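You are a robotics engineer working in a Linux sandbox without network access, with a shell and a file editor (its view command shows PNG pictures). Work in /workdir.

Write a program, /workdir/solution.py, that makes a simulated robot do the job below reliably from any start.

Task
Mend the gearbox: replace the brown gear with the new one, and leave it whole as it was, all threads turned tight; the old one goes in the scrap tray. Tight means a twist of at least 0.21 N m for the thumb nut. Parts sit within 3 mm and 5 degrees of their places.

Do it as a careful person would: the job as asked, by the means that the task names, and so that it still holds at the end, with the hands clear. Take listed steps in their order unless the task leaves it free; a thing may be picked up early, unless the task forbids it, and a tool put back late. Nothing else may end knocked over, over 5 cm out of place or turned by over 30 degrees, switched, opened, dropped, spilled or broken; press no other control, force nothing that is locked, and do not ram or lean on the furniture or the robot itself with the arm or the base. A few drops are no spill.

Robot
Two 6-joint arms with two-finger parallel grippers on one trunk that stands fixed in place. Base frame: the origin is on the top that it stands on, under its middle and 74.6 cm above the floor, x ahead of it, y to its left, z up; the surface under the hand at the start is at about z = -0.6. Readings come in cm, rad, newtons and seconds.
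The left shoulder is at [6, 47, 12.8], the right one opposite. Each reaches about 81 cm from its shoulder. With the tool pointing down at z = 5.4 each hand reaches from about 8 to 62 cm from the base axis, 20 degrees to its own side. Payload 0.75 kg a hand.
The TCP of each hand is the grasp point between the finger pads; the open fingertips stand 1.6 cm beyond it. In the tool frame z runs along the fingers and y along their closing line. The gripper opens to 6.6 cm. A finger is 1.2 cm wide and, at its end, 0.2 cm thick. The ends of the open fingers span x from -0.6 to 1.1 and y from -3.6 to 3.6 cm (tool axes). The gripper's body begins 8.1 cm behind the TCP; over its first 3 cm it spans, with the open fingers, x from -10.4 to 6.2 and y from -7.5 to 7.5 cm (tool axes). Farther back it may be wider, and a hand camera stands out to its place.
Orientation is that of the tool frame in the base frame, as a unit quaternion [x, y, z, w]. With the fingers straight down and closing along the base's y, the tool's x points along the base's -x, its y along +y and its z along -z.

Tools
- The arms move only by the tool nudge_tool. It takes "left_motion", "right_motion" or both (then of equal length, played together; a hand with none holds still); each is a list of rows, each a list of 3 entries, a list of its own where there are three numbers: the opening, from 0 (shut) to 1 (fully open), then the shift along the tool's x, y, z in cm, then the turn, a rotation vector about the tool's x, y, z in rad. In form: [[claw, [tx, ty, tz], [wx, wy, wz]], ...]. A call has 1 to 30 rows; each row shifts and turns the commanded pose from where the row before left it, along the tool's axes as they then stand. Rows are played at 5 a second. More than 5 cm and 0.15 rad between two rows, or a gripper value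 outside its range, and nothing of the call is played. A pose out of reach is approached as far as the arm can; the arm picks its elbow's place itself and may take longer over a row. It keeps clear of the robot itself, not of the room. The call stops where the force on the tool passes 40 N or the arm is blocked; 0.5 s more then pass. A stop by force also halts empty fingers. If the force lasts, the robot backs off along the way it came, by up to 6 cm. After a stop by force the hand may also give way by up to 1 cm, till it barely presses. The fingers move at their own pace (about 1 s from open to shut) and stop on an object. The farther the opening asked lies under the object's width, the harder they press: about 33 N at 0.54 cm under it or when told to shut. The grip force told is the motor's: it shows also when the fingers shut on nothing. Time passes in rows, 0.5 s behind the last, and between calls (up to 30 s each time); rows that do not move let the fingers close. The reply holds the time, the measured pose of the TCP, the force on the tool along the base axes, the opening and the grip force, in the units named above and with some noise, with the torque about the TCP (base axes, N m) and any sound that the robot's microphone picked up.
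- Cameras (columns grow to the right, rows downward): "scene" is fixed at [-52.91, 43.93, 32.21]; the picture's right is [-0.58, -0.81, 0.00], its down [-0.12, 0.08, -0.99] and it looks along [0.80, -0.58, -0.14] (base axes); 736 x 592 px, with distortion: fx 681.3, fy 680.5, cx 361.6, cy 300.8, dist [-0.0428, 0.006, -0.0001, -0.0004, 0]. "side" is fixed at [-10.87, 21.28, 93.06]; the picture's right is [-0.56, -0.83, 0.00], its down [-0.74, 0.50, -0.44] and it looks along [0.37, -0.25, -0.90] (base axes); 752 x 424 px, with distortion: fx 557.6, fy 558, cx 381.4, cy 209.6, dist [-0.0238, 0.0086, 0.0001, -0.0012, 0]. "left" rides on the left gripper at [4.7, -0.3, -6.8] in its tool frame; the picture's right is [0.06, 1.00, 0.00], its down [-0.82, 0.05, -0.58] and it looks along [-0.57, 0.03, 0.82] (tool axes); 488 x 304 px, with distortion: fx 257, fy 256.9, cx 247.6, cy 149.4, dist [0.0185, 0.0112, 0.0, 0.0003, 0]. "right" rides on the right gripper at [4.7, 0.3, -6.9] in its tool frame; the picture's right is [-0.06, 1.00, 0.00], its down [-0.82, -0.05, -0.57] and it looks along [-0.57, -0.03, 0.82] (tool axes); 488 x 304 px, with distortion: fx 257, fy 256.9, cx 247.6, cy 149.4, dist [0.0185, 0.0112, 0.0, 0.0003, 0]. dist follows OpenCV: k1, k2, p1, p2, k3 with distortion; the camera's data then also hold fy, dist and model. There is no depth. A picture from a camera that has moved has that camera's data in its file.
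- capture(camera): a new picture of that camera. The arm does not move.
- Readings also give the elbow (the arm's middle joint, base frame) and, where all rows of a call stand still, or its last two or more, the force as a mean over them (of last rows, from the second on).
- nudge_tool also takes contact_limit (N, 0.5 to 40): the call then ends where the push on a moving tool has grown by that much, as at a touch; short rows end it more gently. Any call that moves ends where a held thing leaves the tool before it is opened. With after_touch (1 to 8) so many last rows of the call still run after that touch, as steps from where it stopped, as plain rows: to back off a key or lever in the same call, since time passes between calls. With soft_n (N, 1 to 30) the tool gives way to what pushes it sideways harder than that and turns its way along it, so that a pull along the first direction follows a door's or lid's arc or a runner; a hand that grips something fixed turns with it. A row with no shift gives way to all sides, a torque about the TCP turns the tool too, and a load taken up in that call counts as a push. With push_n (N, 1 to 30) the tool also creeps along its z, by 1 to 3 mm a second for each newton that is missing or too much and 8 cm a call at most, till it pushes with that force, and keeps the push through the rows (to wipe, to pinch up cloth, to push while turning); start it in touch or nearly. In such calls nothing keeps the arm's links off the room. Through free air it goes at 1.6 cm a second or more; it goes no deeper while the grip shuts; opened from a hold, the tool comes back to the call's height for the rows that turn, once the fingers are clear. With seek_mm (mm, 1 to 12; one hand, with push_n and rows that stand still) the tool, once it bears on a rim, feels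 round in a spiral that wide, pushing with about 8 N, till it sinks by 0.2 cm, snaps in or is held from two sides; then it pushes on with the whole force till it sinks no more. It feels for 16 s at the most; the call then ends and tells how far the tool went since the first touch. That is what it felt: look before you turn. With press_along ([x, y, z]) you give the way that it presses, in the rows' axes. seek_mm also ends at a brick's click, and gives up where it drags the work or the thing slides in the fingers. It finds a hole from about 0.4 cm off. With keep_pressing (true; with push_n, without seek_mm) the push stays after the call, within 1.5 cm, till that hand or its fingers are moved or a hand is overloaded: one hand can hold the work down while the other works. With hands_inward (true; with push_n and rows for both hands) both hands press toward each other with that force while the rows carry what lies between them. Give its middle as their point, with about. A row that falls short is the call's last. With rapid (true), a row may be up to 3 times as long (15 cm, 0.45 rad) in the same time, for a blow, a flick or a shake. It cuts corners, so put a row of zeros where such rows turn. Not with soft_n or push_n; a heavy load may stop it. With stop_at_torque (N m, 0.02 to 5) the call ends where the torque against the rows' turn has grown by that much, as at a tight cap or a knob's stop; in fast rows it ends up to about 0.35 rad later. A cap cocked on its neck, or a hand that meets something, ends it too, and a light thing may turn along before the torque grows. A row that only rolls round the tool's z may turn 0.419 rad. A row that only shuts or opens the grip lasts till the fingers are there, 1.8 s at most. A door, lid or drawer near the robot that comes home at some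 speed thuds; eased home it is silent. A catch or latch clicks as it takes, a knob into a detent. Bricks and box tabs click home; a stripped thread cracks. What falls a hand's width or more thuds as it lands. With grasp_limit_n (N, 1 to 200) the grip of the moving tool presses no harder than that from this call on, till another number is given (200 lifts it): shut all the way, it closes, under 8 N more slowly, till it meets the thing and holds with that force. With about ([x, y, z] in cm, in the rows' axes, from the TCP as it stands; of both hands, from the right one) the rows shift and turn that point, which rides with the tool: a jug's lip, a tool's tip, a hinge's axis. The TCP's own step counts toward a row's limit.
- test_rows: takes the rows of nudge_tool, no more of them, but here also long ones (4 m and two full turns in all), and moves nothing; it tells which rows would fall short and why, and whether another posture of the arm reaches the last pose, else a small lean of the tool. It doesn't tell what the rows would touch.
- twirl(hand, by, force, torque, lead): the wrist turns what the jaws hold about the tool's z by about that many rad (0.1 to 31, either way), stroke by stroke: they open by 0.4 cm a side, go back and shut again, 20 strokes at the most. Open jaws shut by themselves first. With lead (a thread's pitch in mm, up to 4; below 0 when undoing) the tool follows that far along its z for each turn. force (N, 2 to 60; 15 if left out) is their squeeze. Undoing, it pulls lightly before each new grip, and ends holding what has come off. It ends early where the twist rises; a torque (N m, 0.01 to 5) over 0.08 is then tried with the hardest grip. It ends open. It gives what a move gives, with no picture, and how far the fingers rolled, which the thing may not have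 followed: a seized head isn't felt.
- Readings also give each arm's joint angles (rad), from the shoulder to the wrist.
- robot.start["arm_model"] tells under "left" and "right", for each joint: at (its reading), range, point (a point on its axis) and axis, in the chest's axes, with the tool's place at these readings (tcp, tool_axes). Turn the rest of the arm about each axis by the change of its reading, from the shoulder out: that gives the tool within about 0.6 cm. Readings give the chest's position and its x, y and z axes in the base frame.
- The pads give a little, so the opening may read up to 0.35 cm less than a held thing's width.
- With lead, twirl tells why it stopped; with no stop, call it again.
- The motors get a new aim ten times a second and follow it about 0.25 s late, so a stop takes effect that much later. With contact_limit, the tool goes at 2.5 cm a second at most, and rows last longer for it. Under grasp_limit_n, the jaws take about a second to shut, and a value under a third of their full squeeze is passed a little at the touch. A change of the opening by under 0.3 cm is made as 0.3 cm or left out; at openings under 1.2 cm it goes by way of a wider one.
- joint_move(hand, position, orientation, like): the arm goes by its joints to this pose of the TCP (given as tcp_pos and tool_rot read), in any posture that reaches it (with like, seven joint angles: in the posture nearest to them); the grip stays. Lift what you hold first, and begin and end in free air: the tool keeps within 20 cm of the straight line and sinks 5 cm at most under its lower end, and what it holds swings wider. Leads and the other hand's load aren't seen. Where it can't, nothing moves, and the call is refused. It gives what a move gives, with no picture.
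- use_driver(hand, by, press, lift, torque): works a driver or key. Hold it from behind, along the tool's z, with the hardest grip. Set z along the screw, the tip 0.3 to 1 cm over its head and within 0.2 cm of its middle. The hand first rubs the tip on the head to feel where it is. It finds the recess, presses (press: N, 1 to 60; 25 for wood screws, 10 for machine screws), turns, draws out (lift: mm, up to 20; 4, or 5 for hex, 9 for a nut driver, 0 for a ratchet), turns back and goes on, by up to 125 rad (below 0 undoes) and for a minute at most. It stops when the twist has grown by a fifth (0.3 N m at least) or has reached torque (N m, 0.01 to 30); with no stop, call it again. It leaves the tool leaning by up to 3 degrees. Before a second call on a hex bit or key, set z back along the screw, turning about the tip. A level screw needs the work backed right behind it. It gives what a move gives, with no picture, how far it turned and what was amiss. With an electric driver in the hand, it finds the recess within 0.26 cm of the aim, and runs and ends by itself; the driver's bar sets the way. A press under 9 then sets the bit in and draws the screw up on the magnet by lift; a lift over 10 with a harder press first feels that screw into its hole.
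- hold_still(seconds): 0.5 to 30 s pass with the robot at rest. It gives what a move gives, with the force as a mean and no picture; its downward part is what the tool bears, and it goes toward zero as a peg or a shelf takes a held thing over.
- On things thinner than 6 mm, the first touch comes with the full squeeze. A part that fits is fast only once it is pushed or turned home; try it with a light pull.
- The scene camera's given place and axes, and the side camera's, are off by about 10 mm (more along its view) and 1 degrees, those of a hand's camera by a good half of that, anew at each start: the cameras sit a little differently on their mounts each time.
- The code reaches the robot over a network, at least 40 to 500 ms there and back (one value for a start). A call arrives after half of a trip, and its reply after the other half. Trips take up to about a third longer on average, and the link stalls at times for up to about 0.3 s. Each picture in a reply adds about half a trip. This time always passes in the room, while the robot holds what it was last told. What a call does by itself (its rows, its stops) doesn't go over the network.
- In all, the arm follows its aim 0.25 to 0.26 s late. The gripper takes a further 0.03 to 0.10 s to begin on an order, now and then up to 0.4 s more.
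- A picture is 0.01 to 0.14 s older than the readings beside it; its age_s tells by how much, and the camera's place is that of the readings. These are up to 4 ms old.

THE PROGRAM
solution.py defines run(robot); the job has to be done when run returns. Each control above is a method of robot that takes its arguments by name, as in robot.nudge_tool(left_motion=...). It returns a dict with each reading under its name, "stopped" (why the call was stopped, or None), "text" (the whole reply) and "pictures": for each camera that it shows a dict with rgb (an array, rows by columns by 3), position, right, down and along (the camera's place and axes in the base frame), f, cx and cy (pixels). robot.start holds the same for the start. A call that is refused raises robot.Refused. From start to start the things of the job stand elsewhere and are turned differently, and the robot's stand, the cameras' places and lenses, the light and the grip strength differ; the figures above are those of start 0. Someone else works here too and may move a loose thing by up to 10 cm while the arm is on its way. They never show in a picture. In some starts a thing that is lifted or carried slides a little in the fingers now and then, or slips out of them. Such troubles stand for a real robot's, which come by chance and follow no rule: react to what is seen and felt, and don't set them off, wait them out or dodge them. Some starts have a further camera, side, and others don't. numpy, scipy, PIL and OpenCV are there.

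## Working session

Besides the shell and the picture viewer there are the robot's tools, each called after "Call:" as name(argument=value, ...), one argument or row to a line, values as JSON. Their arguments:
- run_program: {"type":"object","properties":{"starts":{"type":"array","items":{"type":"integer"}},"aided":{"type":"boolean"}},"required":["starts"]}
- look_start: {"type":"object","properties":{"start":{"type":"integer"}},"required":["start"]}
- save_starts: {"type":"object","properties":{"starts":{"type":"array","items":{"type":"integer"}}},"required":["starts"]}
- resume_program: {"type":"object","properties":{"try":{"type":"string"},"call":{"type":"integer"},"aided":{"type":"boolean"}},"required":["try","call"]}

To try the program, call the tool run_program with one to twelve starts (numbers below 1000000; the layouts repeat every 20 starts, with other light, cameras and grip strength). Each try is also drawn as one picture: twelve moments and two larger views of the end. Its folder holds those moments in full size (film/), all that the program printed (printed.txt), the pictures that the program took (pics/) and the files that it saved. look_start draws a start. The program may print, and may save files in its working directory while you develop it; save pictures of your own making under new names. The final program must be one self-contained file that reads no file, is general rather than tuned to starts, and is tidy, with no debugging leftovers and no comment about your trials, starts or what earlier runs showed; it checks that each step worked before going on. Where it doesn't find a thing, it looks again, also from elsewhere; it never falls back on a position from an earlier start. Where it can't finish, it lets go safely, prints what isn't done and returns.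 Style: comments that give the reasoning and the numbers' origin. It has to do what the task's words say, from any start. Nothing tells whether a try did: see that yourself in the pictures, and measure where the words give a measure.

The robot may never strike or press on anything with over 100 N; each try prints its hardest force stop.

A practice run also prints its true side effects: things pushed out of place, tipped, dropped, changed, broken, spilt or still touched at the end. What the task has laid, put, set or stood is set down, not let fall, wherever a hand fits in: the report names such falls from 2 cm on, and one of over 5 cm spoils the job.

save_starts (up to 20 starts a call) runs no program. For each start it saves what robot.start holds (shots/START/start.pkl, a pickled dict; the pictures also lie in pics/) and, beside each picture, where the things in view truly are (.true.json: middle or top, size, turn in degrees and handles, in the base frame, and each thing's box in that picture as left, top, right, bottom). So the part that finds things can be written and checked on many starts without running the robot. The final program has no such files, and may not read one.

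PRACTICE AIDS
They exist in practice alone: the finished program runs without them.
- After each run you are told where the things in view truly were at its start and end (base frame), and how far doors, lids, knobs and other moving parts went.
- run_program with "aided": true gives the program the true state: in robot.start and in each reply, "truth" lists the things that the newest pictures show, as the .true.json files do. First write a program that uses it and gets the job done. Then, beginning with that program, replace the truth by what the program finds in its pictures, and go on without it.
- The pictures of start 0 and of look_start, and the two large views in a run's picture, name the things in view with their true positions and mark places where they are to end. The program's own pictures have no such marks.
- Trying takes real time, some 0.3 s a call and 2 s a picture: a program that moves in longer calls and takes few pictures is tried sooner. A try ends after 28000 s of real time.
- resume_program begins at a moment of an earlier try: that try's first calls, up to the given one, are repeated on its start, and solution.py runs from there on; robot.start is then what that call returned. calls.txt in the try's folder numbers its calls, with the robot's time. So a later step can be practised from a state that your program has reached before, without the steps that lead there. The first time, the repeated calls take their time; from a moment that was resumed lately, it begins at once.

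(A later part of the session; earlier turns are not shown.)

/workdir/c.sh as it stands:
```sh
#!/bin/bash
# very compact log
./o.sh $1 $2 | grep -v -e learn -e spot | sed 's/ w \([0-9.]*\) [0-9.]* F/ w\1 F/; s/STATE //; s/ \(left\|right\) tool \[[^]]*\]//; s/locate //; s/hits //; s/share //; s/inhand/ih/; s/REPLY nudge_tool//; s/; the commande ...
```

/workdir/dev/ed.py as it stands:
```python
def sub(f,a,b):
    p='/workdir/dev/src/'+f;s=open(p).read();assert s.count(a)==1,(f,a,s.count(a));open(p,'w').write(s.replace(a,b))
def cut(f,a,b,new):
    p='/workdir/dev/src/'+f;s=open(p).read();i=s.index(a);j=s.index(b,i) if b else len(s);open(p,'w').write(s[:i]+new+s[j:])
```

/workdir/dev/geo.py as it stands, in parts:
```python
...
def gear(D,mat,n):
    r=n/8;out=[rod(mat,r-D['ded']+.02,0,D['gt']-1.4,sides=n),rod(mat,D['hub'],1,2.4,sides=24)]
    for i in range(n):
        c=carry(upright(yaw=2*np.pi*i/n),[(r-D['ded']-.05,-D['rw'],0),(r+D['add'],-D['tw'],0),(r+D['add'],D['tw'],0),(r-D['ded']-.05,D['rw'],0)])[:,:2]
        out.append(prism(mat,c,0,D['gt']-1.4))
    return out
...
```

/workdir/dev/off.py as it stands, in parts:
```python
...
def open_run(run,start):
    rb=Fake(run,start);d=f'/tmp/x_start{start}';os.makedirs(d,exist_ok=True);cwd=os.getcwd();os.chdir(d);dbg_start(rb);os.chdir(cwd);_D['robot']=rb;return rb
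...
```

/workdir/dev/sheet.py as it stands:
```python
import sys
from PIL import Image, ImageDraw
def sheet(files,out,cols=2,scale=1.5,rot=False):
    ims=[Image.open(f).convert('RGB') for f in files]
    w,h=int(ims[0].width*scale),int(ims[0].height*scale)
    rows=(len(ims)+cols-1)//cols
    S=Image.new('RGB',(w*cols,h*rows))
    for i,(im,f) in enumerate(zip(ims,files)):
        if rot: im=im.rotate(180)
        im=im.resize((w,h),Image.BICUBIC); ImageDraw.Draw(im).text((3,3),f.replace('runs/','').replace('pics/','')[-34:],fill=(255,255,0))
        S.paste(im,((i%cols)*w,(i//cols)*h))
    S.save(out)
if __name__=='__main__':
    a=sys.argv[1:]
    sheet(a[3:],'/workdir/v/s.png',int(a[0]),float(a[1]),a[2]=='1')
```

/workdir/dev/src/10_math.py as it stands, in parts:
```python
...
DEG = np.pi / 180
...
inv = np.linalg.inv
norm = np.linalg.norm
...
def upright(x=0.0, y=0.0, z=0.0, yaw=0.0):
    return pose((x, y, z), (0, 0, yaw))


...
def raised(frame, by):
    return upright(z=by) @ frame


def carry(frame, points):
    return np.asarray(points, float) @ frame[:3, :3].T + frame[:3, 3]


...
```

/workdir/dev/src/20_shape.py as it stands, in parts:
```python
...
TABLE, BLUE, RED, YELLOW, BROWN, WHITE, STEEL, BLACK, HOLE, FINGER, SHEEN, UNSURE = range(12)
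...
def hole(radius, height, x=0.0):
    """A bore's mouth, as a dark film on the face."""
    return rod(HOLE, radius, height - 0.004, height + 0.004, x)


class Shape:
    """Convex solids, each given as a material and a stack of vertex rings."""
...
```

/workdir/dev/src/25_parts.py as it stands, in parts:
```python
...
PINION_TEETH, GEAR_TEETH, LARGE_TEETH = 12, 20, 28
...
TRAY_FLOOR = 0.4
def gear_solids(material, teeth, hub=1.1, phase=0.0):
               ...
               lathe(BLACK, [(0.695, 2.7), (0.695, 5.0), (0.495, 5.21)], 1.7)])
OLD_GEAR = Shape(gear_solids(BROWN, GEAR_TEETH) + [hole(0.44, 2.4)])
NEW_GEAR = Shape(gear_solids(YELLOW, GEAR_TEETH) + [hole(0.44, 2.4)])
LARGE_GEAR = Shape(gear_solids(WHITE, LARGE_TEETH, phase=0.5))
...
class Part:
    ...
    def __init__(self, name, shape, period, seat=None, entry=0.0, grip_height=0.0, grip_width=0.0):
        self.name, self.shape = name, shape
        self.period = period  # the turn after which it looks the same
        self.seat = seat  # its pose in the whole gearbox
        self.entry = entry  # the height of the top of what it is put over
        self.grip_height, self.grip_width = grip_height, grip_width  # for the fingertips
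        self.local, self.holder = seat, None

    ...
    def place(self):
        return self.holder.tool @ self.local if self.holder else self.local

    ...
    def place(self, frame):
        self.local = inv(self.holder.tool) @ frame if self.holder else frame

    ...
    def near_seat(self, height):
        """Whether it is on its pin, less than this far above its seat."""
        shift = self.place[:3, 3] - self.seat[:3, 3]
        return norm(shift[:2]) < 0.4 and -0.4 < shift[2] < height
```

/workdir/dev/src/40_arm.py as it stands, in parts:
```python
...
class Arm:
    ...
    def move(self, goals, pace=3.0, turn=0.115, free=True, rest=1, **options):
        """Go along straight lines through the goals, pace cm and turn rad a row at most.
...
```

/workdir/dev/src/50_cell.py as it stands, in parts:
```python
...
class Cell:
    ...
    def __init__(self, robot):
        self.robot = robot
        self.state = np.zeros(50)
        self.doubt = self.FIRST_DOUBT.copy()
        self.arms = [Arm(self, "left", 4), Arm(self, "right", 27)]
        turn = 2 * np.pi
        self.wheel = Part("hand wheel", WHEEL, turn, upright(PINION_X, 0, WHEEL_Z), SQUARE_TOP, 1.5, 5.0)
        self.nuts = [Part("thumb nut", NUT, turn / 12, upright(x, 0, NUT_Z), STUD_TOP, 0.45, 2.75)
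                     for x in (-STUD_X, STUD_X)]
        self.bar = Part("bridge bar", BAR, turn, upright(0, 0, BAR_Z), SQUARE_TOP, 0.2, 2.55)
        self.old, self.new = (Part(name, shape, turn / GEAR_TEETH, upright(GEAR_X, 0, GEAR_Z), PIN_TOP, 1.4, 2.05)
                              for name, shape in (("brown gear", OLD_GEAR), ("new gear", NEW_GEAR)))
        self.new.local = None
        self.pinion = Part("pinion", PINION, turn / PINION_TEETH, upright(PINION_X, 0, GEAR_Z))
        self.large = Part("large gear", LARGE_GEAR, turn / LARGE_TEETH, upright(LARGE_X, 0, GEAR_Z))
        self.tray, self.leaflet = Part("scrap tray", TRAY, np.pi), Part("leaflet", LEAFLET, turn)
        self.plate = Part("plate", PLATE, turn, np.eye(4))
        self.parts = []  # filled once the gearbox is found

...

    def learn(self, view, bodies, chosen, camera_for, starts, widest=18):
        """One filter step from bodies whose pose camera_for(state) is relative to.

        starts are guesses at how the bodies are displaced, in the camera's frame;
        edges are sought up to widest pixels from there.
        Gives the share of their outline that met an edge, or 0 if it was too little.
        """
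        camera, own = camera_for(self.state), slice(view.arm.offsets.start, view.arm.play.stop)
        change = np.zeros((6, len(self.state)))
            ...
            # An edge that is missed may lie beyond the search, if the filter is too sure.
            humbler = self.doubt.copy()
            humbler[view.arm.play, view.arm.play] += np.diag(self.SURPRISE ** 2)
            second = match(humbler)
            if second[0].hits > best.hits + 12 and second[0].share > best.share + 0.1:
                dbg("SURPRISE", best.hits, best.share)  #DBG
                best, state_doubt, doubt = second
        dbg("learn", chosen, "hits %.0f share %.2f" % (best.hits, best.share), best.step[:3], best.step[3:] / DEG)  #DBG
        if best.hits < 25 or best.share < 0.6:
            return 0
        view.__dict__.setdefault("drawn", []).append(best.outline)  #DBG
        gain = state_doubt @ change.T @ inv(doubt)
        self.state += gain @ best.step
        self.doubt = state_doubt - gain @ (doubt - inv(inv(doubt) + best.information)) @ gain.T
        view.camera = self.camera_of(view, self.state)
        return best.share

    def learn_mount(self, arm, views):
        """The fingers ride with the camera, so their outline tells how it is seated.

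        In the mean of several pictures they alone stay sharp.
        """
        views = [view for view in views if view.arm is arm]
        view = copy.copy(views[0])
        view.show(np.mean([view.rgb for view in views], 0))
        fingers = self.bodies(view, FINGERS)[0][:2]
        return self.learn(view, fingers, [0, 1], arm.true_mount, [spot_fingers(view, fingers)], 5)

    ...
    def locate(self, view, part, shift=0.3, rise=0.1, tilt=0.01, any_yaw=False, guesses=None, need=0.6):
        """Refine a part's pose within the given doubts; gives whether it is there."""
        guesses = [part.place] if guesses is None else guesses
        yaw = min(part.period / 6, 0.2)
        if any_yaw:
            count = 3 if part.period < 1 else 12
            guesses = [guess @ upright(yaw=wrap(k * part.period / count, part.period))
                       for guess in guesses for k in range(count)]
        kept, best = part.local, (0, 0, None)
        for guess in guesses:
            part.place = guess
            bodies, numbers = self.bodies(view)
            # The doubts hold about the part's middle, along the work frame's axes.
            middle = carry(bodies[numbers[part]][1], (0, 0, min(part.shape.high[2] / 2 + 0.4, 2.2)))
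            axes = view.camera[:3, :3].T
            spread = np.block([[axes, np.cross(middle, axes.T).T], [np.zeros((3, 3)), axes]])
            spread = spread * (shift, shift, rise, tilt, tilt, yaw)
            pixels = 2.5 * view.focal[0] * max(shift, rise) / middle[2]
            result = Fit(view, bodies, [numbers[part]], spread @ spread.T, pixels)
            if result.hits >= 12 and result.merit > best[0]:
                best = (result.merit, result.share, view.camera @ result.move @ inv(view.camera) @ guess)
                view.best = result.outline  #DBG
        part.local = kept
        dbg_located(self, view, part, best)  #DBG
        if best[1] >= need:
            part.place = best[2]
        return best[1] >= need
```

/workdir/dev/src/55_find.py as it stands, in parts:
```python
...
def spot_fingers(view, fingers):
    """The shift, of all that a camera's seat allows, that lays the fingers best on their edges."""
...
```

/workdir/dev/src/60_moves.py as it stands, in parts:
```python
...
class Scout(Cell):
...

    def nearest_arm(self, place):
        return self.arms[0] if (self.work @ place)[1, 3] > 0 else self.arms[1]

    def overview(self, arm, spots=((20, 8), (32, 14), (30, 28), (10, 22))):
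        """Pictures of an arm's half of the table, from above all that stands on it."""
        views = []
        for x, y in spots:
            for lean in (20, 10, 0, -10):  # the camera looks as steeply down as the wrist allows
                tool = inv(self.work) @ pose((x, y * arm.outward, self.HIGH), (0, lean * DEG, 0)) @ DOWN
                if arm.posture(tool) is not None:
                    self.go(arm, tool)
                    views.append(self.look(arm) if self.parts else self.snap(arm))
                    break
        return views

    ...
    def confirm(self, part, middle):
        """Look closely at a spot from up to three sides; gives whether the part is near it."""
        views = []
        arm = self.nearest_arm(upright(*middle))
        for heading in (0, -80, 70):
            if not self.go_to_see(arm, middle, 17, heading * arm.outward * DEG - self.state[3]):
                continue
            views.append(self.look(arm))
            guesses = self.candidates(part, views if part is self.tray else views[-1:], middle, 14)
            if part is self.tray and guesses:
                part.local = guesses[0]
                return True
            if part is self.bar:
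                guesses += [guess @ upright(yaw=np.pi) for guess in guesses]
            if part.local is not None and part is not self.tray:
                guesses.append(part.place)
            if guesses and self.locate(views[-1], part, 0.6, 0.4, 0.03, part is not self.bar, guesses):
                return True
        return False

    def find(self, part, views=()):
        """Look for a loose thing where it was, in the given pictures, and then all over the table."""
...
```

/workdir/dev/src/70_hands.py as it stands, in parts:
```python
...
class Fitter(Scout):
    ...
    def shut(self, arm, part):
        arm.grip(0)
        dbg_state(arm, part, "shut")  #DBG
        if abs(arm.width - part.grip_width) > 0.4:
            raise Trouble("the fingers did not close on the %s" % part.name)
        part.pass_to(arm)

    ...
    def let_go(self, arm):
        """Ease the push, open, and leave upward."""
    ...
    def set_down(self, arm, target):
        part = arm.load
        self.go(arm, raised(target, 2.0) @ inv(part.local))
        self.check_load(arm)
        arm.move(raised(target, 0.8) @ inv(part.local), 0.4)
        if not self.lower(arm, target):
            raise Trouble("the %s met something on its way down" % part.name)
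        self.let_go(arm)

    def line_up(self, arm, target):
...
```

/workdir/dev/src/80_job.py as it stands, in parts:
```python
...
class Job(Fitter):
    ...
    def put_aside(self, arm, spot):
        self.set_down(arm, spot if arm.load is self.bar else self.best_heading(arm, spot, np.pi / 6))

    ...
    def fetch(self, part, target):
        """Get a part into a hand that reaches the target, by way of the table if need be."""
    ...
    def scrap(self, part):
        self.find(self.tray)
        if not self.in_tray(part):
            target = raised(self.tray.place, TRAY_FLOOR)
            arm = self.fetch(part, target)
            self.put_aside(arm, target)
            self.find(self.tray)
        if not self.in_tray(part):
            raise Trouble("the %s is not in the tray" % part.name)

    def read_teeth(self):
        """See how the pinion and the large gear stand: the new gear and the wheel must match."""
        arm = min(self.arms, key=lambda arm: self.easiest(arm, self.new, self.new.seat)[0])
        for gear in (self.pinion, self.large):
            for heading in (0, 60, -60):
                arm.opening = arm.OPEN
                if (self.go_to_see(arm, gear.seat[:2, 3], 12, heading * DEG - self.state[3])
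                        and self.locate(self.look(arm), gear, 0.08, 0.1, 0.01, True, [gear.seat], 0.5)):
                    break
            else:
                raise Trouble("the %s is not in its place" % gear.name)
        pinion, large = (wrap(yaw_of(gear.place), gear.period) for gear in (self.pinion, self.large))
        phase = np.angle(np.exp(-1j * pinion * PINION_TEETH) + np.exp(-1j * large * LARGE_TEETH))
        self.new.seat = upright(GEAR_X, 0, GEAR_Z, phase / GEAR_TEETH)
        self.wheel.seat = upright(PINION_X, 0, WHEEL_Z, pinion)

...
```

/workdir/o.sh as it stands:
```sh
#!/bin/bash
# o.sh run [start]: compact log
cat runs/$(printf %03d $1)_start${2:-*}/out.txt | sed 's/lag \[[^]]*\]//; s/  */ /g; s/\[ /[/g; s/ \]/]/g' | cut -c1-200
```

View /workdir/v/s.png

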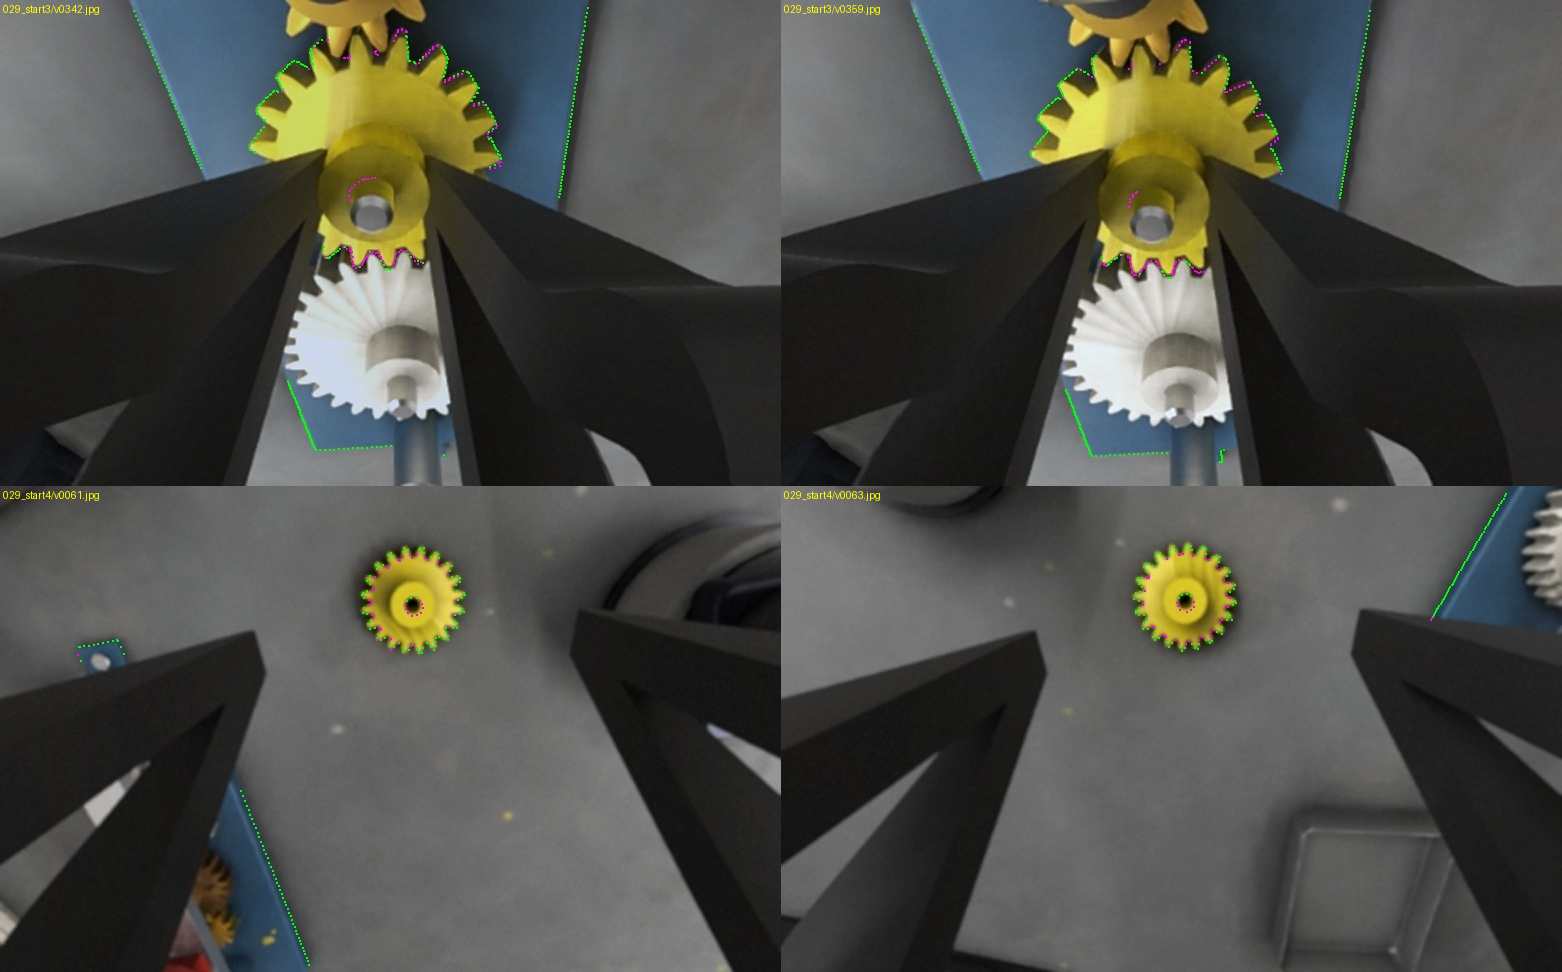

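```bash
cd /workdir/dev; python3 - <<'E'
from ed import *
sub('25_parts.py','OLD_GEAR = Shape(gear_solids(BROWN, GEAR_TEETH) + [hole(0.44, 2.4)])','OLD_GEAR = Shape(gear_solids(BROWN, GEAR_TEETH))')
sub('25_parts.py','NEW_GEAR = Shape(gear_solids(YELLOW, GEAR_TEETH) + [hole(0.44, 2.4)])','NEW_GEAR = Shape(gear_solids(YELLOW, GEAR_TEETH))')
sub('25_parts.py','''        self.period = period  # the turn after which it looks the same
''','''        self.period = period  # the turn after which it looks the same
        self.toothed = len(shape.materials) > PINION_TEETH
''')
sub('50_cell.py','''        yaw = min(part.period / 6, 0.2)
''','''        yaw = min(part.period / 6, 0.2)
        need *= 0.65 if part.toothed else 1  # blur and shade hide a third of a gear's outline
''')
sub('50_cell.py','STUD_TOP, 0.45, 2.75)','STUD_TOP, 0.45, 2.7)')
sub('50_cell.py','SQUARE_TOP, 1.5, 5.0)','SQUARE_TOP, 1.5, 4.95)')
sub('50_cell.py','starts, widest=18):','starts, widest=18, need=0.6):')
sub('50_cell.py','best.share < 0.6:','best.share < need:')
sub('50_cell.py','''        In the mean of several pictures they alone stay sharp.
''','''        In the mean of several pictures they alone stay sharp. The crease between their
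        faces, half of all the points, shows only in some lights.
''')
sub('50_cell.py','[spot_fingers(view, fingers)], 5)','[spot_fingers(view, fingers)], 5, 0.4)')
sub('70_hands.py','part.grip_width) > 0.4:','part.grip_width) > 0.3:')
sub('60_moves.py','''                guesses.append(part.place)
''','''                guesses.append(part.place)
                if part is not self.new and norm(part.seat[:2, 3] - middle) < 3:
                    guesses.append(part.seat)
''')
sub('80_job.py','[gear.seat], 0.5))','[gear.seat]))')
sub('80_job.py','''        self.let_go(arm)
        if not part.near_seat(0.3) or tilt''','''        if part is self.wheel:
            # Back to how it stood. Swings that die away also centre the shaft in the wheel's play.
            level = upright(*part.place[:3, 3])
            arm.move([level @ upright(yaw=yaw * DEG) @ inv(part.local) for yaw in (7, -6, 5, -4, 3, -2, 0)],
                     turn=2.5 * DEG, free=False)
        self.let_go(arm)
        if not part.near_seat(0.3) or tilt''')
sub('80_job.py','''            target = raised(self.tray.place, TRAY_FLOOR)
            arm = self.fetch(part, target)
            self.put_aside(arm, target)
''','''            arm = self.fetch(part, raised(self.tray.place, TRAY_FLOOR))
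            self.find(self.tray)  # it may have been moved meanwhile
            self.put_aside(arm, raised(self.tray.place, TRAY_FLOOR))
''')
sub('60_moves.py','''        arm = self.nearest_arm(upright(*middle))
''','''        arm = self.arms[0] if carry(self.work, (*middle, 0))[1] > 0 else self.arms[1]
        arm = next((other for other in self.arms if other.load), arm)  # no needless carrying
''')
cut('60_moves.py','    def nearest_arm','    def overview','')
E
grep -n nearest_arm src/*; python3 build.py dev
```

```text
(no output)
```

Call:
run_program(
  starts=[4,5,7,8,9,10,11,12],
  aided=true,
)

```text
start 4: the program ran to its end; ended at 1681 s after 656 calls; force stops 1, the hardest at 40 N; side effects: none; picture: runs/030_start4/film.png
truly, at the start (base frame, cm): brass pinion middle [33.9, 14.9, 3.7], turned -90.0 degrees; large gear middle [33.8, 4.8, 2.2], turned -90.0 degrees; new gear middle [15.3, -4.7, 0.8], turned 34.0 degrees; bridge bar middle [33.8, 9.4, 4.1], turned -90.0 degrees; hand wheel middle [33.9, 14.9, 7.4], turned -90.0 degrees; thumb nut middle [33.9, 20.2, 5.4], turned -90.0 degrees; thumb nut middle [33.7, -1.4, 5.4], turned -90.0 degrees; brown gear middle [33.8, 10.8, 2.2], turned -90.0 degrees; scrap top [33.6, -20.2, 0.0], turned 106.0 degrees; scrap tray middle [33.6, -20.2, 0.9], turned 106.0 degrees; leaflet middle [60.9, 6.8, 12.9], turned -79.0 degrees
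truly, at the end (base frame, cm): brass pinion middle [33.9, 14.8, 3.7], turned -91.0 degrees; large gear middle [33.8, 4.8, 2.2], turned -90.0 degrees; new gear middle [33.8, 10.8, 2.2], turned -91.0 degrees; bridge bar middle [33.8, 9.4, 4.1], turned -90.0 degrees; hand wheel middle [33.8, 14.9, 7.4], turned -91.0 degrees; thumb nut middle [33.9, 20.2, 5.4], turned -169.0 degrees; thumb nut middle [33.7, -1.4, 5.4], turned 140.0 degrees; brown gear middle [34.3, -20.3, 1.2], turned 46.0 degrees; scrap top [33.6, -20.2, 0.0], turned 106.0 degrees; scrap tray middle [33.6, -20.2, 0.9], turned 106.0 degrees
trying again: the brown gear did not stay where it was put
thumb nut tightened to 0.46 N m
thumb nut tightened to 0.43 N m
done

start 5: the program ran to its end; ended at 1581 s after 702 calls; force stops 4, the hardest at 48 N; side effects: none; picture: runs/030_start5/film.png
truly, at the start (base frame, cm): brass pinion middle [22.9, 12.4, 3.3], turned -86.0 degrees; large gear middle [23.6, 2.4, 1.8], turned -86.0 degrees; new gear middle [8.8, 0.9, 0.4], turned -169.0 degrees; bridge bar middle [23.3, 7.0, 3.7], turned -86.0 degrees; hand wheel middle [22.9, 12.4, 7.0], turned -86.0 degrees; thumb nut middle [22.5, 17.7, 5.0], turned -86.0 degrees; thumb nut middle [24.1, -3.8, 5.0], turned -86.0 degrees; brown gear middle [23.2, 8.4, 1.8], turned -86.0 degrees; scrap top [14.4, -18.6, -0.4], turned -16.0 degrees; leaflet middle [43.8, 20.6, 12.5], turned -80.0 degrees; scrap tray middle [14.4, -18.6, 0.5], turned -16.0 degrees
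truly, at the end (base frame, cm): brass pinion middle [23.0, 12.5, 3.3], turned -86.0 degrees; large gear middle [23.6, 2.4, 1.8], turned -85.0 degrees; new gear middle [23.2, 8.4, 1.8], turned 146.0 degrees; bridge bar middle [23.3, 7.0, 3.7], turned -86.0 degrees; hand wheel middle [23.0, 12.5, 7.0], turned -86.0 degrees; thumb nut middle [22.5, 17.7, 5.0], turned 153.0 degrees; thumb nut middle [24.1, -3.8, 5.0], turned 172.0 degrees; brown gear middle [15.0, -18.2, 0.8], turned 46.0 degrees; scrap top [14.4, -18.6, -0.4], turned -16.0 degrees; leaflet middle [43.8, 20.6, 12.5], turned -80.0 degrees; scrap tray middle [14.4, -18.6, 0.5], turned -16.0 degrees
trying again: the brown gear did not stay where it was put
trying again: the left arm stopped: stopped in row 2 (left hand): the force on the tool passed its limit at 41 N (the readings are from after the stop); the commanded pose is now the measured one
trying again: the left arm stopped: stopped in row 2 (left hand): the force on the tool passed its limit at 40 N (the readings are from after the stop); the commanded pose is now the measured one
trying again: the left arm stopped: stopped in row 2 (left hand): the force on the tool passed its limit at 41 N (the readings are from after the stop); the commanded pose is now the measured one
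trying again: the left arm stopped: stopped in row 2 (left hand): the force on the tool passed its limit at 48 N (the readings are from after the stop); the commanded pose is now the measured one
thumb nut tightened to 0.51 N m
thumb nut tightened to 0.46 N m
done

start 7: the program ran to its end; ended at 1476 s after 612 calls; force stops 0; side effects: none; picture: runs/030_start7/film.png
truly, at the start (base frame, cm): brass pinion middle [18.3, 20.1, 3.7], turned -76.0 degrees; large gear middle [20.8, 10.3, 2.2], turned -76.0 degrees; new gear middle [8.4, -7.8, 0.8], turned -83.0 degrees; bridge bar middle [19.7, 14.8, 4.1], turned -76.0 degrees; hand wheel middle [18.3, 20.1, 7.4], turned -76.0 degrees; thumb nut middle [17.0, 25.2, 5.4], turned -76.0 degrees; thumb nut middle [22.4, 4.3, 5.4], turned -76.0 degrees; brown gear middle [19.3, 16.2, 2.2], turned -76.0 degrees; scrap top [30.1, -15.1, 0.0], turned -82.0 degrees; leaflet middle [38.9, 34.1, 12.9], turned -71.0 degrees; scrap tray middle [30.1, -15.1, 0.9], turned -82.0 degrees
truly, at the end (base frame, cm): brass pinion middle [18.3, 20.1, 3.7], turned -76.0 degrees; large gear middle [20.8, 10.3, 2.2], turned -76.0 degrees; new gear middle [19.4, 16.1, 2.2], turned -165.0 degrees; bridge bar middle [19.6, 14.8, 4.1], turned -76.0 degrees; hand wheel middle [18.3, 20.0, 7.4], turned -76.0 degrees; thumb nut middle [17.0, 25.2, 5.4], turned 147.0 degrees; thumb nut middle [22.4, 4.3, 5.4], turned 141.0 degrees; brown gear middle [29.6, -14.6, 1.2], turned 100.0 degrees; scrap top [30.1, -15.1, 0.0], turned -82.0 degrees; leaflet middle [38.9, 34.1, 12.9], turned -71.0 degrees; scrap tray middle [30.1, -15.1, 0.9], turned -82.0 degrees
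thumb nut tightened to 0.46 N m
thumb nut tightened to 0.51 N m
done

start 8: the program ran to its end; ended at 1550 s after 594 calls; force stops 0; side effects: none; picture: runs/030_start8/film.png
truly, at the start (base frame, cm): brass pinion middle [18.1, 7.2, 4.0], turned -99.0 degrees; large gear middle [16.5, -2.8, 2.5], turned -99.0 degrees; new gear middle [0.0, -19.5, 1.1], turned 151.0 degrees; bridge bar middle [17.2, 1.7, 4.4], turned -99.0 degrees; hand wheel middle [18.1, 7.2, 7.7], turned -99.0 degrees; thumb nut middle [19.0, 12.4, 5.7], turned -99.0 degrees; thumb nut middle [15.5, -8.9, 5.7], turned -99.0 degrees; brown gear middle [17.5, 3.2, 2.5], turned -99.0 degrees; scrap top [21.1, -23.1, 0.3], turned -106.0 degrees; scrap tray middle [21.1, -23.1, 1.2], turned -106.0 degrees; leaflet middle [45.0, -3.5, 13.2], turned -109.0 degrees
truly, at the end (base frame, cm): brass pinion middle [18.1, 7.2, 4.0], turned -100.0 degrees; large gear middle [16.5, -2.8, 2.5], turned -99.0 degrees; new gear middle [17.4, 3.1, 2.5], turned -171.0 degrees; bridge bar middle [17.2, 1.8, 4.4], turned -99.0 degrees; hand wheel middle [18.2, 7.2, 7.7], turned -100.0 degrees; thumb nut middle [19.0, 12.4, 5.7], turned 138.0 degrees; thumb nut middle [15.5, -8.9, 5.7], turned 166.0 degrees; brown gear middle [21.6, -22.3, 1.5], turned -107.0 degrees; scrap top [21.1, -23.1, 0.3], turned -106.0 degrees; scrap tray middle [21.1, -23.1, 1.2], turned -106.0 degrees; oil can middle [47.7, -53.8, 9.2], turned -87.0 degrees
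thumb nut tightened to 0.45 N m
thumb nut tightened to 0.47 N m
done

start 9: the program ran to its end; ended at 1545 s after 664 calls; force stops 0; side effects: none; picture: runs/030_start9/film.png
truly, at the start (base frame, cm): brass pinion middle [31.9, 12.5, 3.6], turned -84.0 degrees; large gear middle [32.9, 2.5, 2.2], turned -84.0 degrees; new gear middle [13.3, -7.0, 0.8], turned 44.0 degrees; bridge bar middle [32.4, 7.0, 4.0], turned -84.0 degrees; hand wheel middle [31.9, 12.5, 7.4], turned -84.0 degrees; thumb nut middle [31.4, 17.8, 5.4], turned -84.0 degrees; thumb nut middle [33.5, -3.7, 5.4], turned -84.0 degrees; brown gear middle [32.3, 8.5, 2.2], turned -84.0 degrees; scrap top [47.2, -11.0, 0.0], turned 72.0 degrees; scrap tray middle [47.2, -11.0, 0.8], turned 72.0 degrees; leaflet middle [67.2, 5.9, 12.9], turned -87.0 degrees
truly, at the end (base frame, cm): brass pinion middle [31.9, 12.5, 3.6], turned -84.0 degrees; large gear middle [32.9, 2.5, 2.2], turned -84.0 degrees; new gear middle [32.3, 8.5, 2.2], turned -85.0 degrees; bridge bar middle [32.4, 7.0, 4.0], turned -84.0 degrees; hand wheel middle [31.9, 12.5, 7.4], turned -84.0 degrees; thumb nut middle [31.4, 17.8, 5.4], turned -161.0 degrees; thumb nut middle [33.5, -3.7, 5.4], turned 167.0 degrees; brown gear middle [47.7, -10.4, 1.2], turned 73.0 degrees; scrap top [47.2, -11.0, 0.0], turned 72.0 degrees
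thumb nut tightened to 0.49 N m
thumb nut tightened to 0.50 N m
done

start 10: the program ran to its end; ended at 1545 s after 616 calls; force stops 0; side effects: none; picture: runs/030_start10/film.png
truly, at the start (base frame, cm): brass pinion middle [15.0, 1.5, 3.2], turned -100.0 degrees; large gear middle [13.2, -8.5, 1.8], turned -100.0 degrees; new gear middle [26.2, -1.3, 0.4], turned 23.0 degrees; bridge bar middle [14.0, -4.0, 3.6], turned -100.0 degrees; hand wheel middle [15.0, 1.5, 7.0], turned -100.0 degrees; thumb nut middle [16.0, 6.7, 5.0], turned -100.0 degrees; thumb nut middle [12.1, -14.6, 5.0], turned -100.0 degrees; brown gear middle [14.3, -2.5, 1.8], turned -100.0 degrees; scrap top [17.6, -29.3, -0.4], turned -115.0 degrees; leaflet middle [47.3, -16.0, 12.4], turned -103.0 degrees; scrap tray middle [17.6, -29.3, 0.4], turned -115.0 degrees; oil can middle [43.3, -60.2, 8.5], turned -88.0 degrees
truly, at the end (base frame, cm): brass pinion middle [15.0, 1.5, 3.2], turned -100.0 degrees; large gear middle [13.2, -8.5, 1.8], turned -101.0 degrees; new gear middle [14.3, -2.5, 1.8], turned 62.0 degrees; bridge bar middle [13.9, -3.9, 3.6], turned -100.0 degrees; hand wheel middle [15.0, 1.4, 7.0], turned -100.0 degrees; thumb nut middle [16.0, 6.7, 5.0], turned 137.0 degrees; thumb nut middle [12.1, -14.6, 5.0], turned -155.0 degrees; brown gear middle [18.7, -28.3, 0.8], turned -78.0 degrees; scrap top [17.6, -29.3, -0.4], turned -115.0 degrees; scrap tray middle [17.6, -29.3, 0.4], turned -115.0 degrees; leaflet middle [47.3, -16.0, 12.4], turned -103.0 degrees; oil can middle [43.3, -60.2, 8.5], turned -88.0 degrees
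thumb nut tightened to 0.49 N m
thumb nut tightened to 0.42 N m
done

start 11: the program ran to its end; ended at 1527 s after 601 calls; force stops 0; side effects: none; picture: runs/030_start11/film.png
truly, at the start (base frame, cm): brass pinion middle [25.0, -1.8, 4.0], turned -98.0 degrees; large gear middle [23.6, -11.8, 2.5], turned -98.0 degrees; new gear middle [30.3, -23.5, 1.1], turned -27.0 degrees; bridge bar middle [24.2, -7.3, 4.4], turned -98.0 degrees; hand wheel middle [25.0, -1.8, 7.7], turned -98.0 degrees; thumb nut middle [25.7, 3.4, 5.7], turned -98.0 degrees; thumb nut middle [22.8, -18.0, 5.7], turned -98.0 degrees; brown gear middle [24.4, -5.8, 2.5], turned -98.0 degrees; scrap top [23.9, -37.1, 0.3], turned -103.0 degrees; scrap tray middle [23.9, -37.1, 1.2], turned -103.0 degrees; leaflet middle [51.8, -20.4, 13.2], turned -111.0 degrees; oil can middle [56.3, -61.9, 9.2], turned -86.0 degrees
truly, at the end (base frame, cm): brass pinion middle [25.0, -1.8, 4.0], turned -98.0 degrees; large gear middle [23.6, -11.8, 2.5], turned -98.0 degrees; new gear middle [24.4, -5.8, 2.5], turned -62.0 degrees; bridge bar middle [24.3, -7.2, 4.4], turned -98.0 degrees; hand wheel middle [25.0, -1.8, 7.7], turned -98.0 degrees; thumb nut middle [25.7, 3.4, 5.7], turned 140.0 degrees; thumb nut middle [22.8, -18.0, 5.7], turned -179.0 degrees; brown gear middle [24.0, -37.6, 1.5], turned -77.0 degrees; scrap top [23.9, -37.1, 0.3], turned -103.0 degrees; scrap tray middle [23.9, -37.1, 1.2], turned -103.0 degrees; leaflet middle [51.8, -20.4, 13.2], turned -111.0 degrees
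thumb nut tightened to 0.42 N m
thumb nut tightened to 0.46 N m
done

start 12: the program ran to its end; ended at 1740 s after 638 calls; force stops 0; side effects: none; picture: runs/030_start12/film.png
truly, at the start (base frame, cm): brass pinion middle [16.5, 14.3, 3.3], turned -76.0 degrees; large gear middle [19.0, 4.5, 1.9], turned -76.0 degrees; new gear middle [12.9, -20.0, 0.5], turned -164.0 degrees; bridge bar middle [17.8, 9.0, 3.7], turned -76.0 degrees; hand wheel middle [16.5, 14.3, 7.1], turned -76.0 degrees; thumb nut middle [15.2, 19.5, 5.0], turned -76.0 degrees; thumb nut middle [20.5, -1.5, 5.0], turned -76.0 degrees; brown gear middle [17.5, 10.4, 1.9], turned -76.0 degrees; scrap top [29.2, -21.5, -0.3], turned -95.0 degrees; leaflet middle [40.0, 24.6, 12.5], turned -82.0 degrees; scrap tray middle [29.2, -21.5, 0.5], turned -95.0 degrees
truly, at the end (base frame, cm): brass pinion middle [16.5, 14.3, 3.3], turned -76.0 degrees; large gear middle [19.0, 4.5, 1.9], turned -76.0 degrees; new gear middle [17.5, 10.4, 1.9], turned 123.0 degrees; bridge bar middle [17.8, 8.9, 3.7], turned -76.0 degrees; hand wheel middle [16.5, 14.3, 7.1], turned -76.0 degrees; thumb nut middle [15.2, 19.5, 5.0], turned -179.0 degrees; thumb nut middle [20.5, -1.5, 5.1], turned 153.0 degrees; brown gear middle [29.7, -21.6, 0.9], turned 84.0 degrees; scrap top [29.2, -21.5, -0.3], turned -95.0 degrees; leaflet middle [40.0, 24.6, 12.5], turned -82.0 degrees; scrap tray middle [29.2, -21.5, 0.5], turned -95.0 degrees
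trying again: the new gear is not where it was
thumb nut tightened to 0.45 N m
thumb nut tightened to 0.42 N m
done
```

```bash
cd /workdir; echo S4; ./c.sh 30 4 | grep -B9 -A3 -e TROUBLE -e 'passed its limit' | head -60; echo S12;  ./c.sh 30 12 | grep -B4 -A6 -e TROUBLE
```

```text
S4
[301] shut w2.07 F [2.6 6.9 0.9] T [0.05 0. 0.07] part [6.03 -11.97 -0.07 89.66 0.73] true [6.1 -11.86 -0.02 89.53 0.]
[302] brown gear 140 0.85 [6.08 -11.94 -0.05 89.67 0.62] true [6.1 -11.86 -0.02 89.53 0.] ih [-0.38 0.01 -2.84 -45.02 0.73]
[303] lifted w2.07 F [0.3 0.8 -2.5] T [0.06 -0.05 0.05] part [6.12 -11.96 2.13 89.59 0.87] true [6.2 -11.96 2.18 89.53 0.]
[305] rectangle scrap tray 0.259 [29.72 0.01 0. 17.5 0.] [29.59 0.06 -0.02 -163.47 0.]
[307] rectangle scrap tray 0.426 [29.47 0.14 0. 17.5 0.] [29.59 0.06 -0.02 -163.47 0.]
[309] brown gear 151 0.89 [29.27 0.21 2.5 137.5 0.94] true [29.39 0.26 2.58 137.53 1.] ih [-0.37 0.02 -2.83 -44.91 0.21]
[311] lower 0 w2.07 F [1.8 0. 2.] T [-0.03 0.03 0.] part [29.54 0.08 0.57 137.65 0.29] true [29.59 0.16 0.58 137.53 0.]
[312] lower 0 w2.07 F [1.6 -0.1 9.] T [-0.04 -0.08 -0.04] part [29.54 0.11 0.29 137.65 0.42] true [29.59 0.16 0.38 137.53 0.]
[316] brown gear 50 0.26 [29.53 0.37 0.33 145.88 1.34] true [29.69 0.76 0.38 136.53 0.]
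[316] TROUBLE the brown gear did not stay where it was put [29.69 0.76 0.38 136.53 0.]
[316] CHECKPOINT t316
[320] brown gear 77 0.65 [29.55 0.8 0.09 -7.13 1.1] true [29.69 0.76 0.38 136.53 0.]
[322] rectangle scrap tray 0.71 [29.49 0.21 0. 17.5 0.] [29.59 0.06 -0.02 -163.47 0.]
--
[410] shut w2.69 F [2.1 2.2 -0.4] T [-0.08 0.04 -0.05] part [19. -7.01 -0.02 150.33 0.21] true [19.06 -6.94 -0.02 150.53 0.]
[411] thumb nut 76 0.82 [18.98 -7.03 -0.05 150.13 0.34] true [19.06 -6.94 -0.02 150.53 0.] ih [-0.31 0.01 -1.98 -22.72 0.49]
[412] lifted w2.69 F [0.1 -0.1 -3.2] T [0.05 -0.05 -0.08] part [18.88 -6.99 2.52 150.16 0.67] true [18.96 -6.94 2.58 150.53 0.]
[414] thumb nut 88 0.95 [10.62 0.05 7.78 -120.04 0.04] true [10.69 0.09 7.78 -119.47 0.] ih [-0.29 0.02 -2. -22.59 0.67]
[419] settle 5 [0.05 -0.06 0.04] [0.26 0.18 -0.45]
[420] thumb nut 86 0.95 [10.75 0.06 6.3 -119.4 0.47] true [10.79 0.09 6.28 -119.47 0.] ih [-0.29 0.02 -2. -22.39 0.68]
[422] settle 2 [-0.04 -0. 0.07] [0.17 0.38 -0.78]
[422] lined up w2.69 F [5.2 9.6 -0.2] T [-0.09 -0.01 -0.05] part [10.85 -0. 6.23 -119.28 0.42] true [10.89 -0.01 6.18 -119.47 0.]
[423] on stud w2.69 F [3.6 7.6 3.3] T [-0.1 0.01 0.05] part [10.97 -0.05 5.99 -119.76 0.1] true [10.99 -0.01 5.88 -119.47 0.]
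[425]  1048.7 {'stopped': 'stopped in row 3 (right hand): the force on the tool passed its limit at 40 N (the readings are from after the stop)
[425] sought w2.69 F [0.5 1.3 -2.1] T [0.04 0.09 0.05] part [10.79 0.04 5.71 -119.65 1.27] true [10.79 -0.01 5.68 -119.47 0.]
[426]  1055.6 {'stops so far': '1, the hardest at 40 N'}
[427]  1059.5 {'stops so far': '1, the hardest at 40 N'}
S12
[324] lower 0 w2.08 F [0.2 1.8 2.6] T [-0.03 -0.03 0.01] part [10.99 -11. 0.09 -30.16 0.25] true [10.96 -10.86 -0.05 -120.16 1.]
[328] new gear 146 0.88 [10.99 -10.99 0.09 -30.09 0.6] true [10.96 -10.86 0.05 -120.16 0.]
[328] plan new gear left 0.411 135.0 True
[331] new gear NOTHING
[331] TROUBLE the new gear is not where it was [5.09 -10.41 0.05 -120.16 0.]
[331] CHECKPOINT t331
[336] new gear 71 0.69 [5.05 -10.44 -0.07 6.03 0.47] true [5.09 -10.41 0.05 -120.16 0.]
[339] pinion 43 0.66 [-5.49 0.06 1.35 -0.27 0.42] true [-5.48 -0. 1.45 -0.16 0.]
[341] large gear 188 0.88 [4.57 0.02 1.41 0.01 0.33] true [4.63 0.02 1.45 -0.16 0.]
[341] plan new gear left 1.668 45.0 True
[343] new gear 154 0.83 [5.07 -10.46 0.02 5.79 0.33] true [5.09 -10.41 0.05 -120.16 0.]
```

```bash
cd /workdir; ./c.sh 30 5 | grep -B10 -A2 -e TROUBLE | cut -c1-150 | head -90
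```

```text
[299] brown gear 150 0.89 [0.91 -9.1 0.07 90.29 0.76] true [0.89 -8.99 -0.02 89.74 0.]
[300] settle 0 [-0.03 0.07 0.06] [-0.18 0.17 0.18]
[301] shut w2.08 F [-0.4 -2.5 1.9] T [-0.02 -0.09 -0.06] part [0.91 -9.1 0.07 90.29 0.76] true [0.89 -8.99 -0.02 91.74 0.]
[302] brown gear 133 0.94 [0.92 -9.1 0.06 92.18 0.75] true [0.89 -8.99 -0.02 91.74 0.] ih [-0.23 0.02 -2.83 2.22 0.96]
[303] lifted w2.08 F [-0.2 0.5 -3.9] T [0.05 -0.05 0.01] part [0.97 -9.21 2.33 92.33 0.84] true [0.99 -9.09 2.28 91.74 0.]
[305] rectangle scrap tray 0.325 [25.09 -9.62 0. 72.5 0.] [24.83 -10.77 -0.02 69.74 0.]
[307] brown gear 140 0.99 [25.49 -9.77 2.44 132.3 0.93] true [25.39 -9.91 2.48 131.74 1.] ih [-0.22 0.01 -2.84 2.2 0.41]
[309] lower 0 w2.08 F [-0.4 1.1 2.3] T [-0.01 0.05 -0.03] part [25.06 -9.55 0.55 132.42 0.27] true [25.01 -9.68 0.58 131.74 0.]
[310] lower 0 w2.08 F [1.5 0.9 9.8] T [0.01 0.33 0.01] part [25.06 -9.54 0.32 132.25 0.26] true [25.01 -9.68 0.38 131.74 0.]
[314] brown gear 41 0.25 [24.81 -9.82 0.36 141.66 0.69] true [24.47 -10.14 0.38 131.74 0.]
[314] TROUBLE the brown gear did not stay where it was put [24.47 -10.14 0.38 131.74 0.]
[314] CHECKPOINT t314
[318] brown gear 105 0.86 [24.6 -10.1 0.17 -11.47 0.55] true [24.47 -10.14 0.38 131.74 0.]
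--
[360] new gear 92 0.82 [-1.54 -0.01 1.43 -39.46 0.25] true [-1.44 0.01 1.38 -129.26 0.]
[360] CHECKPOINT s6
[360] STEP refit bridge bar
[362] pinion 34 0.70 [-5.49 0.14 1.41 2.91 0.48] true [-5.45 0.11 1.38 1.74 0.]
[364] large gear 180 0.88 [4.6 0.01 1.35 0.41 0.27] true [4.57 -0.03 1.38 0.74 0.]
[364] plan bridge bar left 0.678 0.0 True
[366] bridge bar 428 0.97 [-15.94 -14.83 0.24 -29.36 7.75] true [-15.99 -14.85 -0.02 -29.26 0.]
[367] settle 0 [0.02 -0.04 0.14] [-0.25 -0.04 0.34]
[368] bridge bar 415 0.90 [-15.82 -14.83 -0.08 -29.54 11.33] true [-15.99 -14.85 -0.02 -29.26 0.]
[370]  846.9 {'stopped': 'stopped in row 2 (left hand): the force on the tool passed its limit at 41 N (the readings are from after the stop)
[370] TROUBLE the left arm stopped: stopped in row 2 (left hand): the force on the tool passed its limit at 41 N (the readings are from after the stop
[370] CHECKPOINT t370
[371]  848.1 {'stops so far': '1, the hardest at 41 N'}
--
[379]  868.4 {'stops so far': '1, the hardest at 41 N'}
[380] bridge bar 443 0.97 [-15.98 -14.88 0.18 -29.5 0.99] true [-15.99 -14.85 -0.02 -29.26 0.]
[381]  870.2 {'stops so far': '1, the hardest at 41 N'}
[381] settle 0 [0.06 0. -0.08] [-0.05 -0.23 0.06]
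[382] bridge bar 430 0.93 [-15.89 -14.86 0.01 -29.6 8.53] true [-15.99 -14.85 -0.02 -29.26 0.]
[383]  872.6 {'stops so far': '1, the hardest at 41 N'}
[384]  873.5 {'stops so far': '1, the hardest at 41 N'}
[385]  874.5 {'stops so far': '1, the hardest at 41 N'}
[386]  875.5 {'stops so far': '1, the hardest at 41 N'}
[387]  876.6 {'stopped': 'stopped in row 2 (left hand): the force on the tool passed its limit at 40 N (the readings are from after the stop)
[387] TROUBLE the left arm stopped: stopped in row 2 (left hand): the force on the tool passed its limit at 40 N (the readings are from after the stop
[387] CHECKPOINT t387
[388]  877.8 {'stops so far': '2, the hardest at 41 N'}
--
[394]  892.8 {'stops so far': '2, the hardest at 41 N'}
[395] large gear 171 0.86 [4.6 0.02 1.35 0.37 0.3] true [4.57 -0.03 1.38 0.74 0.]
[395] plan bridge bar left 0.678 0.0 True
[396]  898.1 {'stops so far': '2, the hardest at 41 N'}
[397] bridge bar 429 0.96 [-15.98 -14.87 0.16 -29.49 1.74] true [-15.99 -14.85 -0.02 -29.26 0.]
[398]  900.1 {'stops so far': '2, the hardest at 41 N'}
[398] settle 0 [0.1 -0. -0.14] [0.15 0.2 -0.22]
[399] bridge bar 421 0.91 [-15.9 -14.87 0.03 -29.67 9.58] true [-15.99 -14.85 -0.02 -29.26 0.]
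[400]  902.5 {'stops so far': '2, the hardest at 41 N'}
[401]  903.6 {'stopped': 'stopped in row 2 (left hand): the force on the tool passed its limit at 41 N (the readings are from after the stop)
[401] TROUBLE the left arm stopped: stopped in row 2 (left hand): the force on the tool passed its limit at 41 N (the readings are from after the stop
[401] CHECKPOINT t401
[402]  904.8 {'stops so far': '3, the hardest at 41 N'}
--
[408]  919.7 {'stops so far': '3, the hardest at 41 N'}
[409] large gear 177 0.87 [4.6 0. 1.38 0.43 0.2] true [4.57 -0.03 1.38 0.74 0.]
[409] plan bridge bar left 0.677 0.0 True
[410]  925.1 {'stops so far': '3, the hardest at 41 N'}
[411] bridge bar 425 0.94 [-15.88 -14.84 0.13 -29.62 10.14] true [-15.99 -14.85 -0.02 -29.26 0.]
[412]  927.3 {'stops so far': '3, the hardest at 41 N'}
[412] settle 0 [0.07 -0.11 -0.] [-0.03 0.04 -0.44]
[413] bridge bar 417 0.90 [-15.8 -14.85 -0.1 -29.46 12.74] true [-15.99 -14.85 -0.02 -29.26 0.]
[414]  929.6 {'stops so far': '3, the hardest at 41 N'}
[415]  930.6 {'stopped': 'stopped in row 2 (left hand): the force on the tool passed its limit at 48 N (the readings are from after the stop)
[415] TROUBLE the left arm stopped: stopped in row 2 (left hand): the force on the tool passed its limit at 48 N (the readings are from after the stop
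[415] CHECKPOINT t415
[416]  931.8 {'stops so far': '4, the hardest at 48 N'}
```

```bash
cd /workdir/dev; cat > tr.py <<'E'
"""tr.py run start name from to : truth series"""
from off import *
from off import _D
import sys
run,s,name,a,b=int(sys.argv[1]),int(sys.argv[2]),sys.argv[3],int(sys.argv[4]),int(sys.argv[5])
rb=open_run(run,s);last=None
for i,(n,k,r) in enumerate(rb.log):
    if not a<=i+rb.base<=b: continue
    T=[(tuple(t['centre']),t['yaw'],t['tilt']) for t in r.get('truth') or [] if t['name'].endswith(name)]
    if T!=last and T:
        side='left' if 'left_motion' in k or k.get('camera')=='left' else 'right'
        print(i+rb.base,n[:4],r.get('time'),T,r.get(side+'_tcp_pos'),r.get(side+'_grip_width'));last=T
E
python3 tr.py 30 4 'brown gear' 310 700 | head -20; python3 tr.py 30 5 'brown gear' 308 700 | head -20; cd ..; python3 dev/sheet.py 2 1 0 runs/030_start5/v0366.jpg runs/030_start5/v0368.jpg runs/030_start5/v0314.jpg runs/030_start4/v0316.jpg
```

```text
310 nudg 842.1 [((33.8, -20.1, 2.2), 47.0, 0)] [33.88, -20.16, 3.84] 2.07
311 nudg 844.4 [((33.7, -20.2, 1.5), 47.0, 0)] [33.79, -20.21, 3.11] 2.07
312 nudg 846.5 [((33.7, -20.2, 1.2), 47.0, 0)] [33.82, -20.2, 2.83] 2.07
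314 nudg 849.4 [((34.4, -20.2, 1.2), 47.0, 0)] [33.69, -20.24, 2.85] 3.88
315 nudg 851.7 [((34.3, -20.3, 1.2), 46.0, 0)] [33.67, -20.28, 5.6] 3.88
308 nudg 740.5 [((15.4, -18.6, 1.8), 46.0, 0)] [15.58, -18.06, 3.44] 2.08
309 nudg 742.5 [((15.5, -18.7, 1.1), 46.0, 0)] [15.74, -18.14, 2.72] 2.08
310 nudg 744.3 [((15.5, -18.7, 0.8), 46.0, 0)] [15.75, -18.14, 2.49] 2.08
312 nudg 746.5 [((15.0, -18.1, 0.8), 46.0, 0)] [15.8, -18.16, 2.5] 3.86
313 nudg 748.5 [((15.0, -18.2, 0.8), 46.0, 0)] [15.85, -18.18, 5.48] 3.87
```

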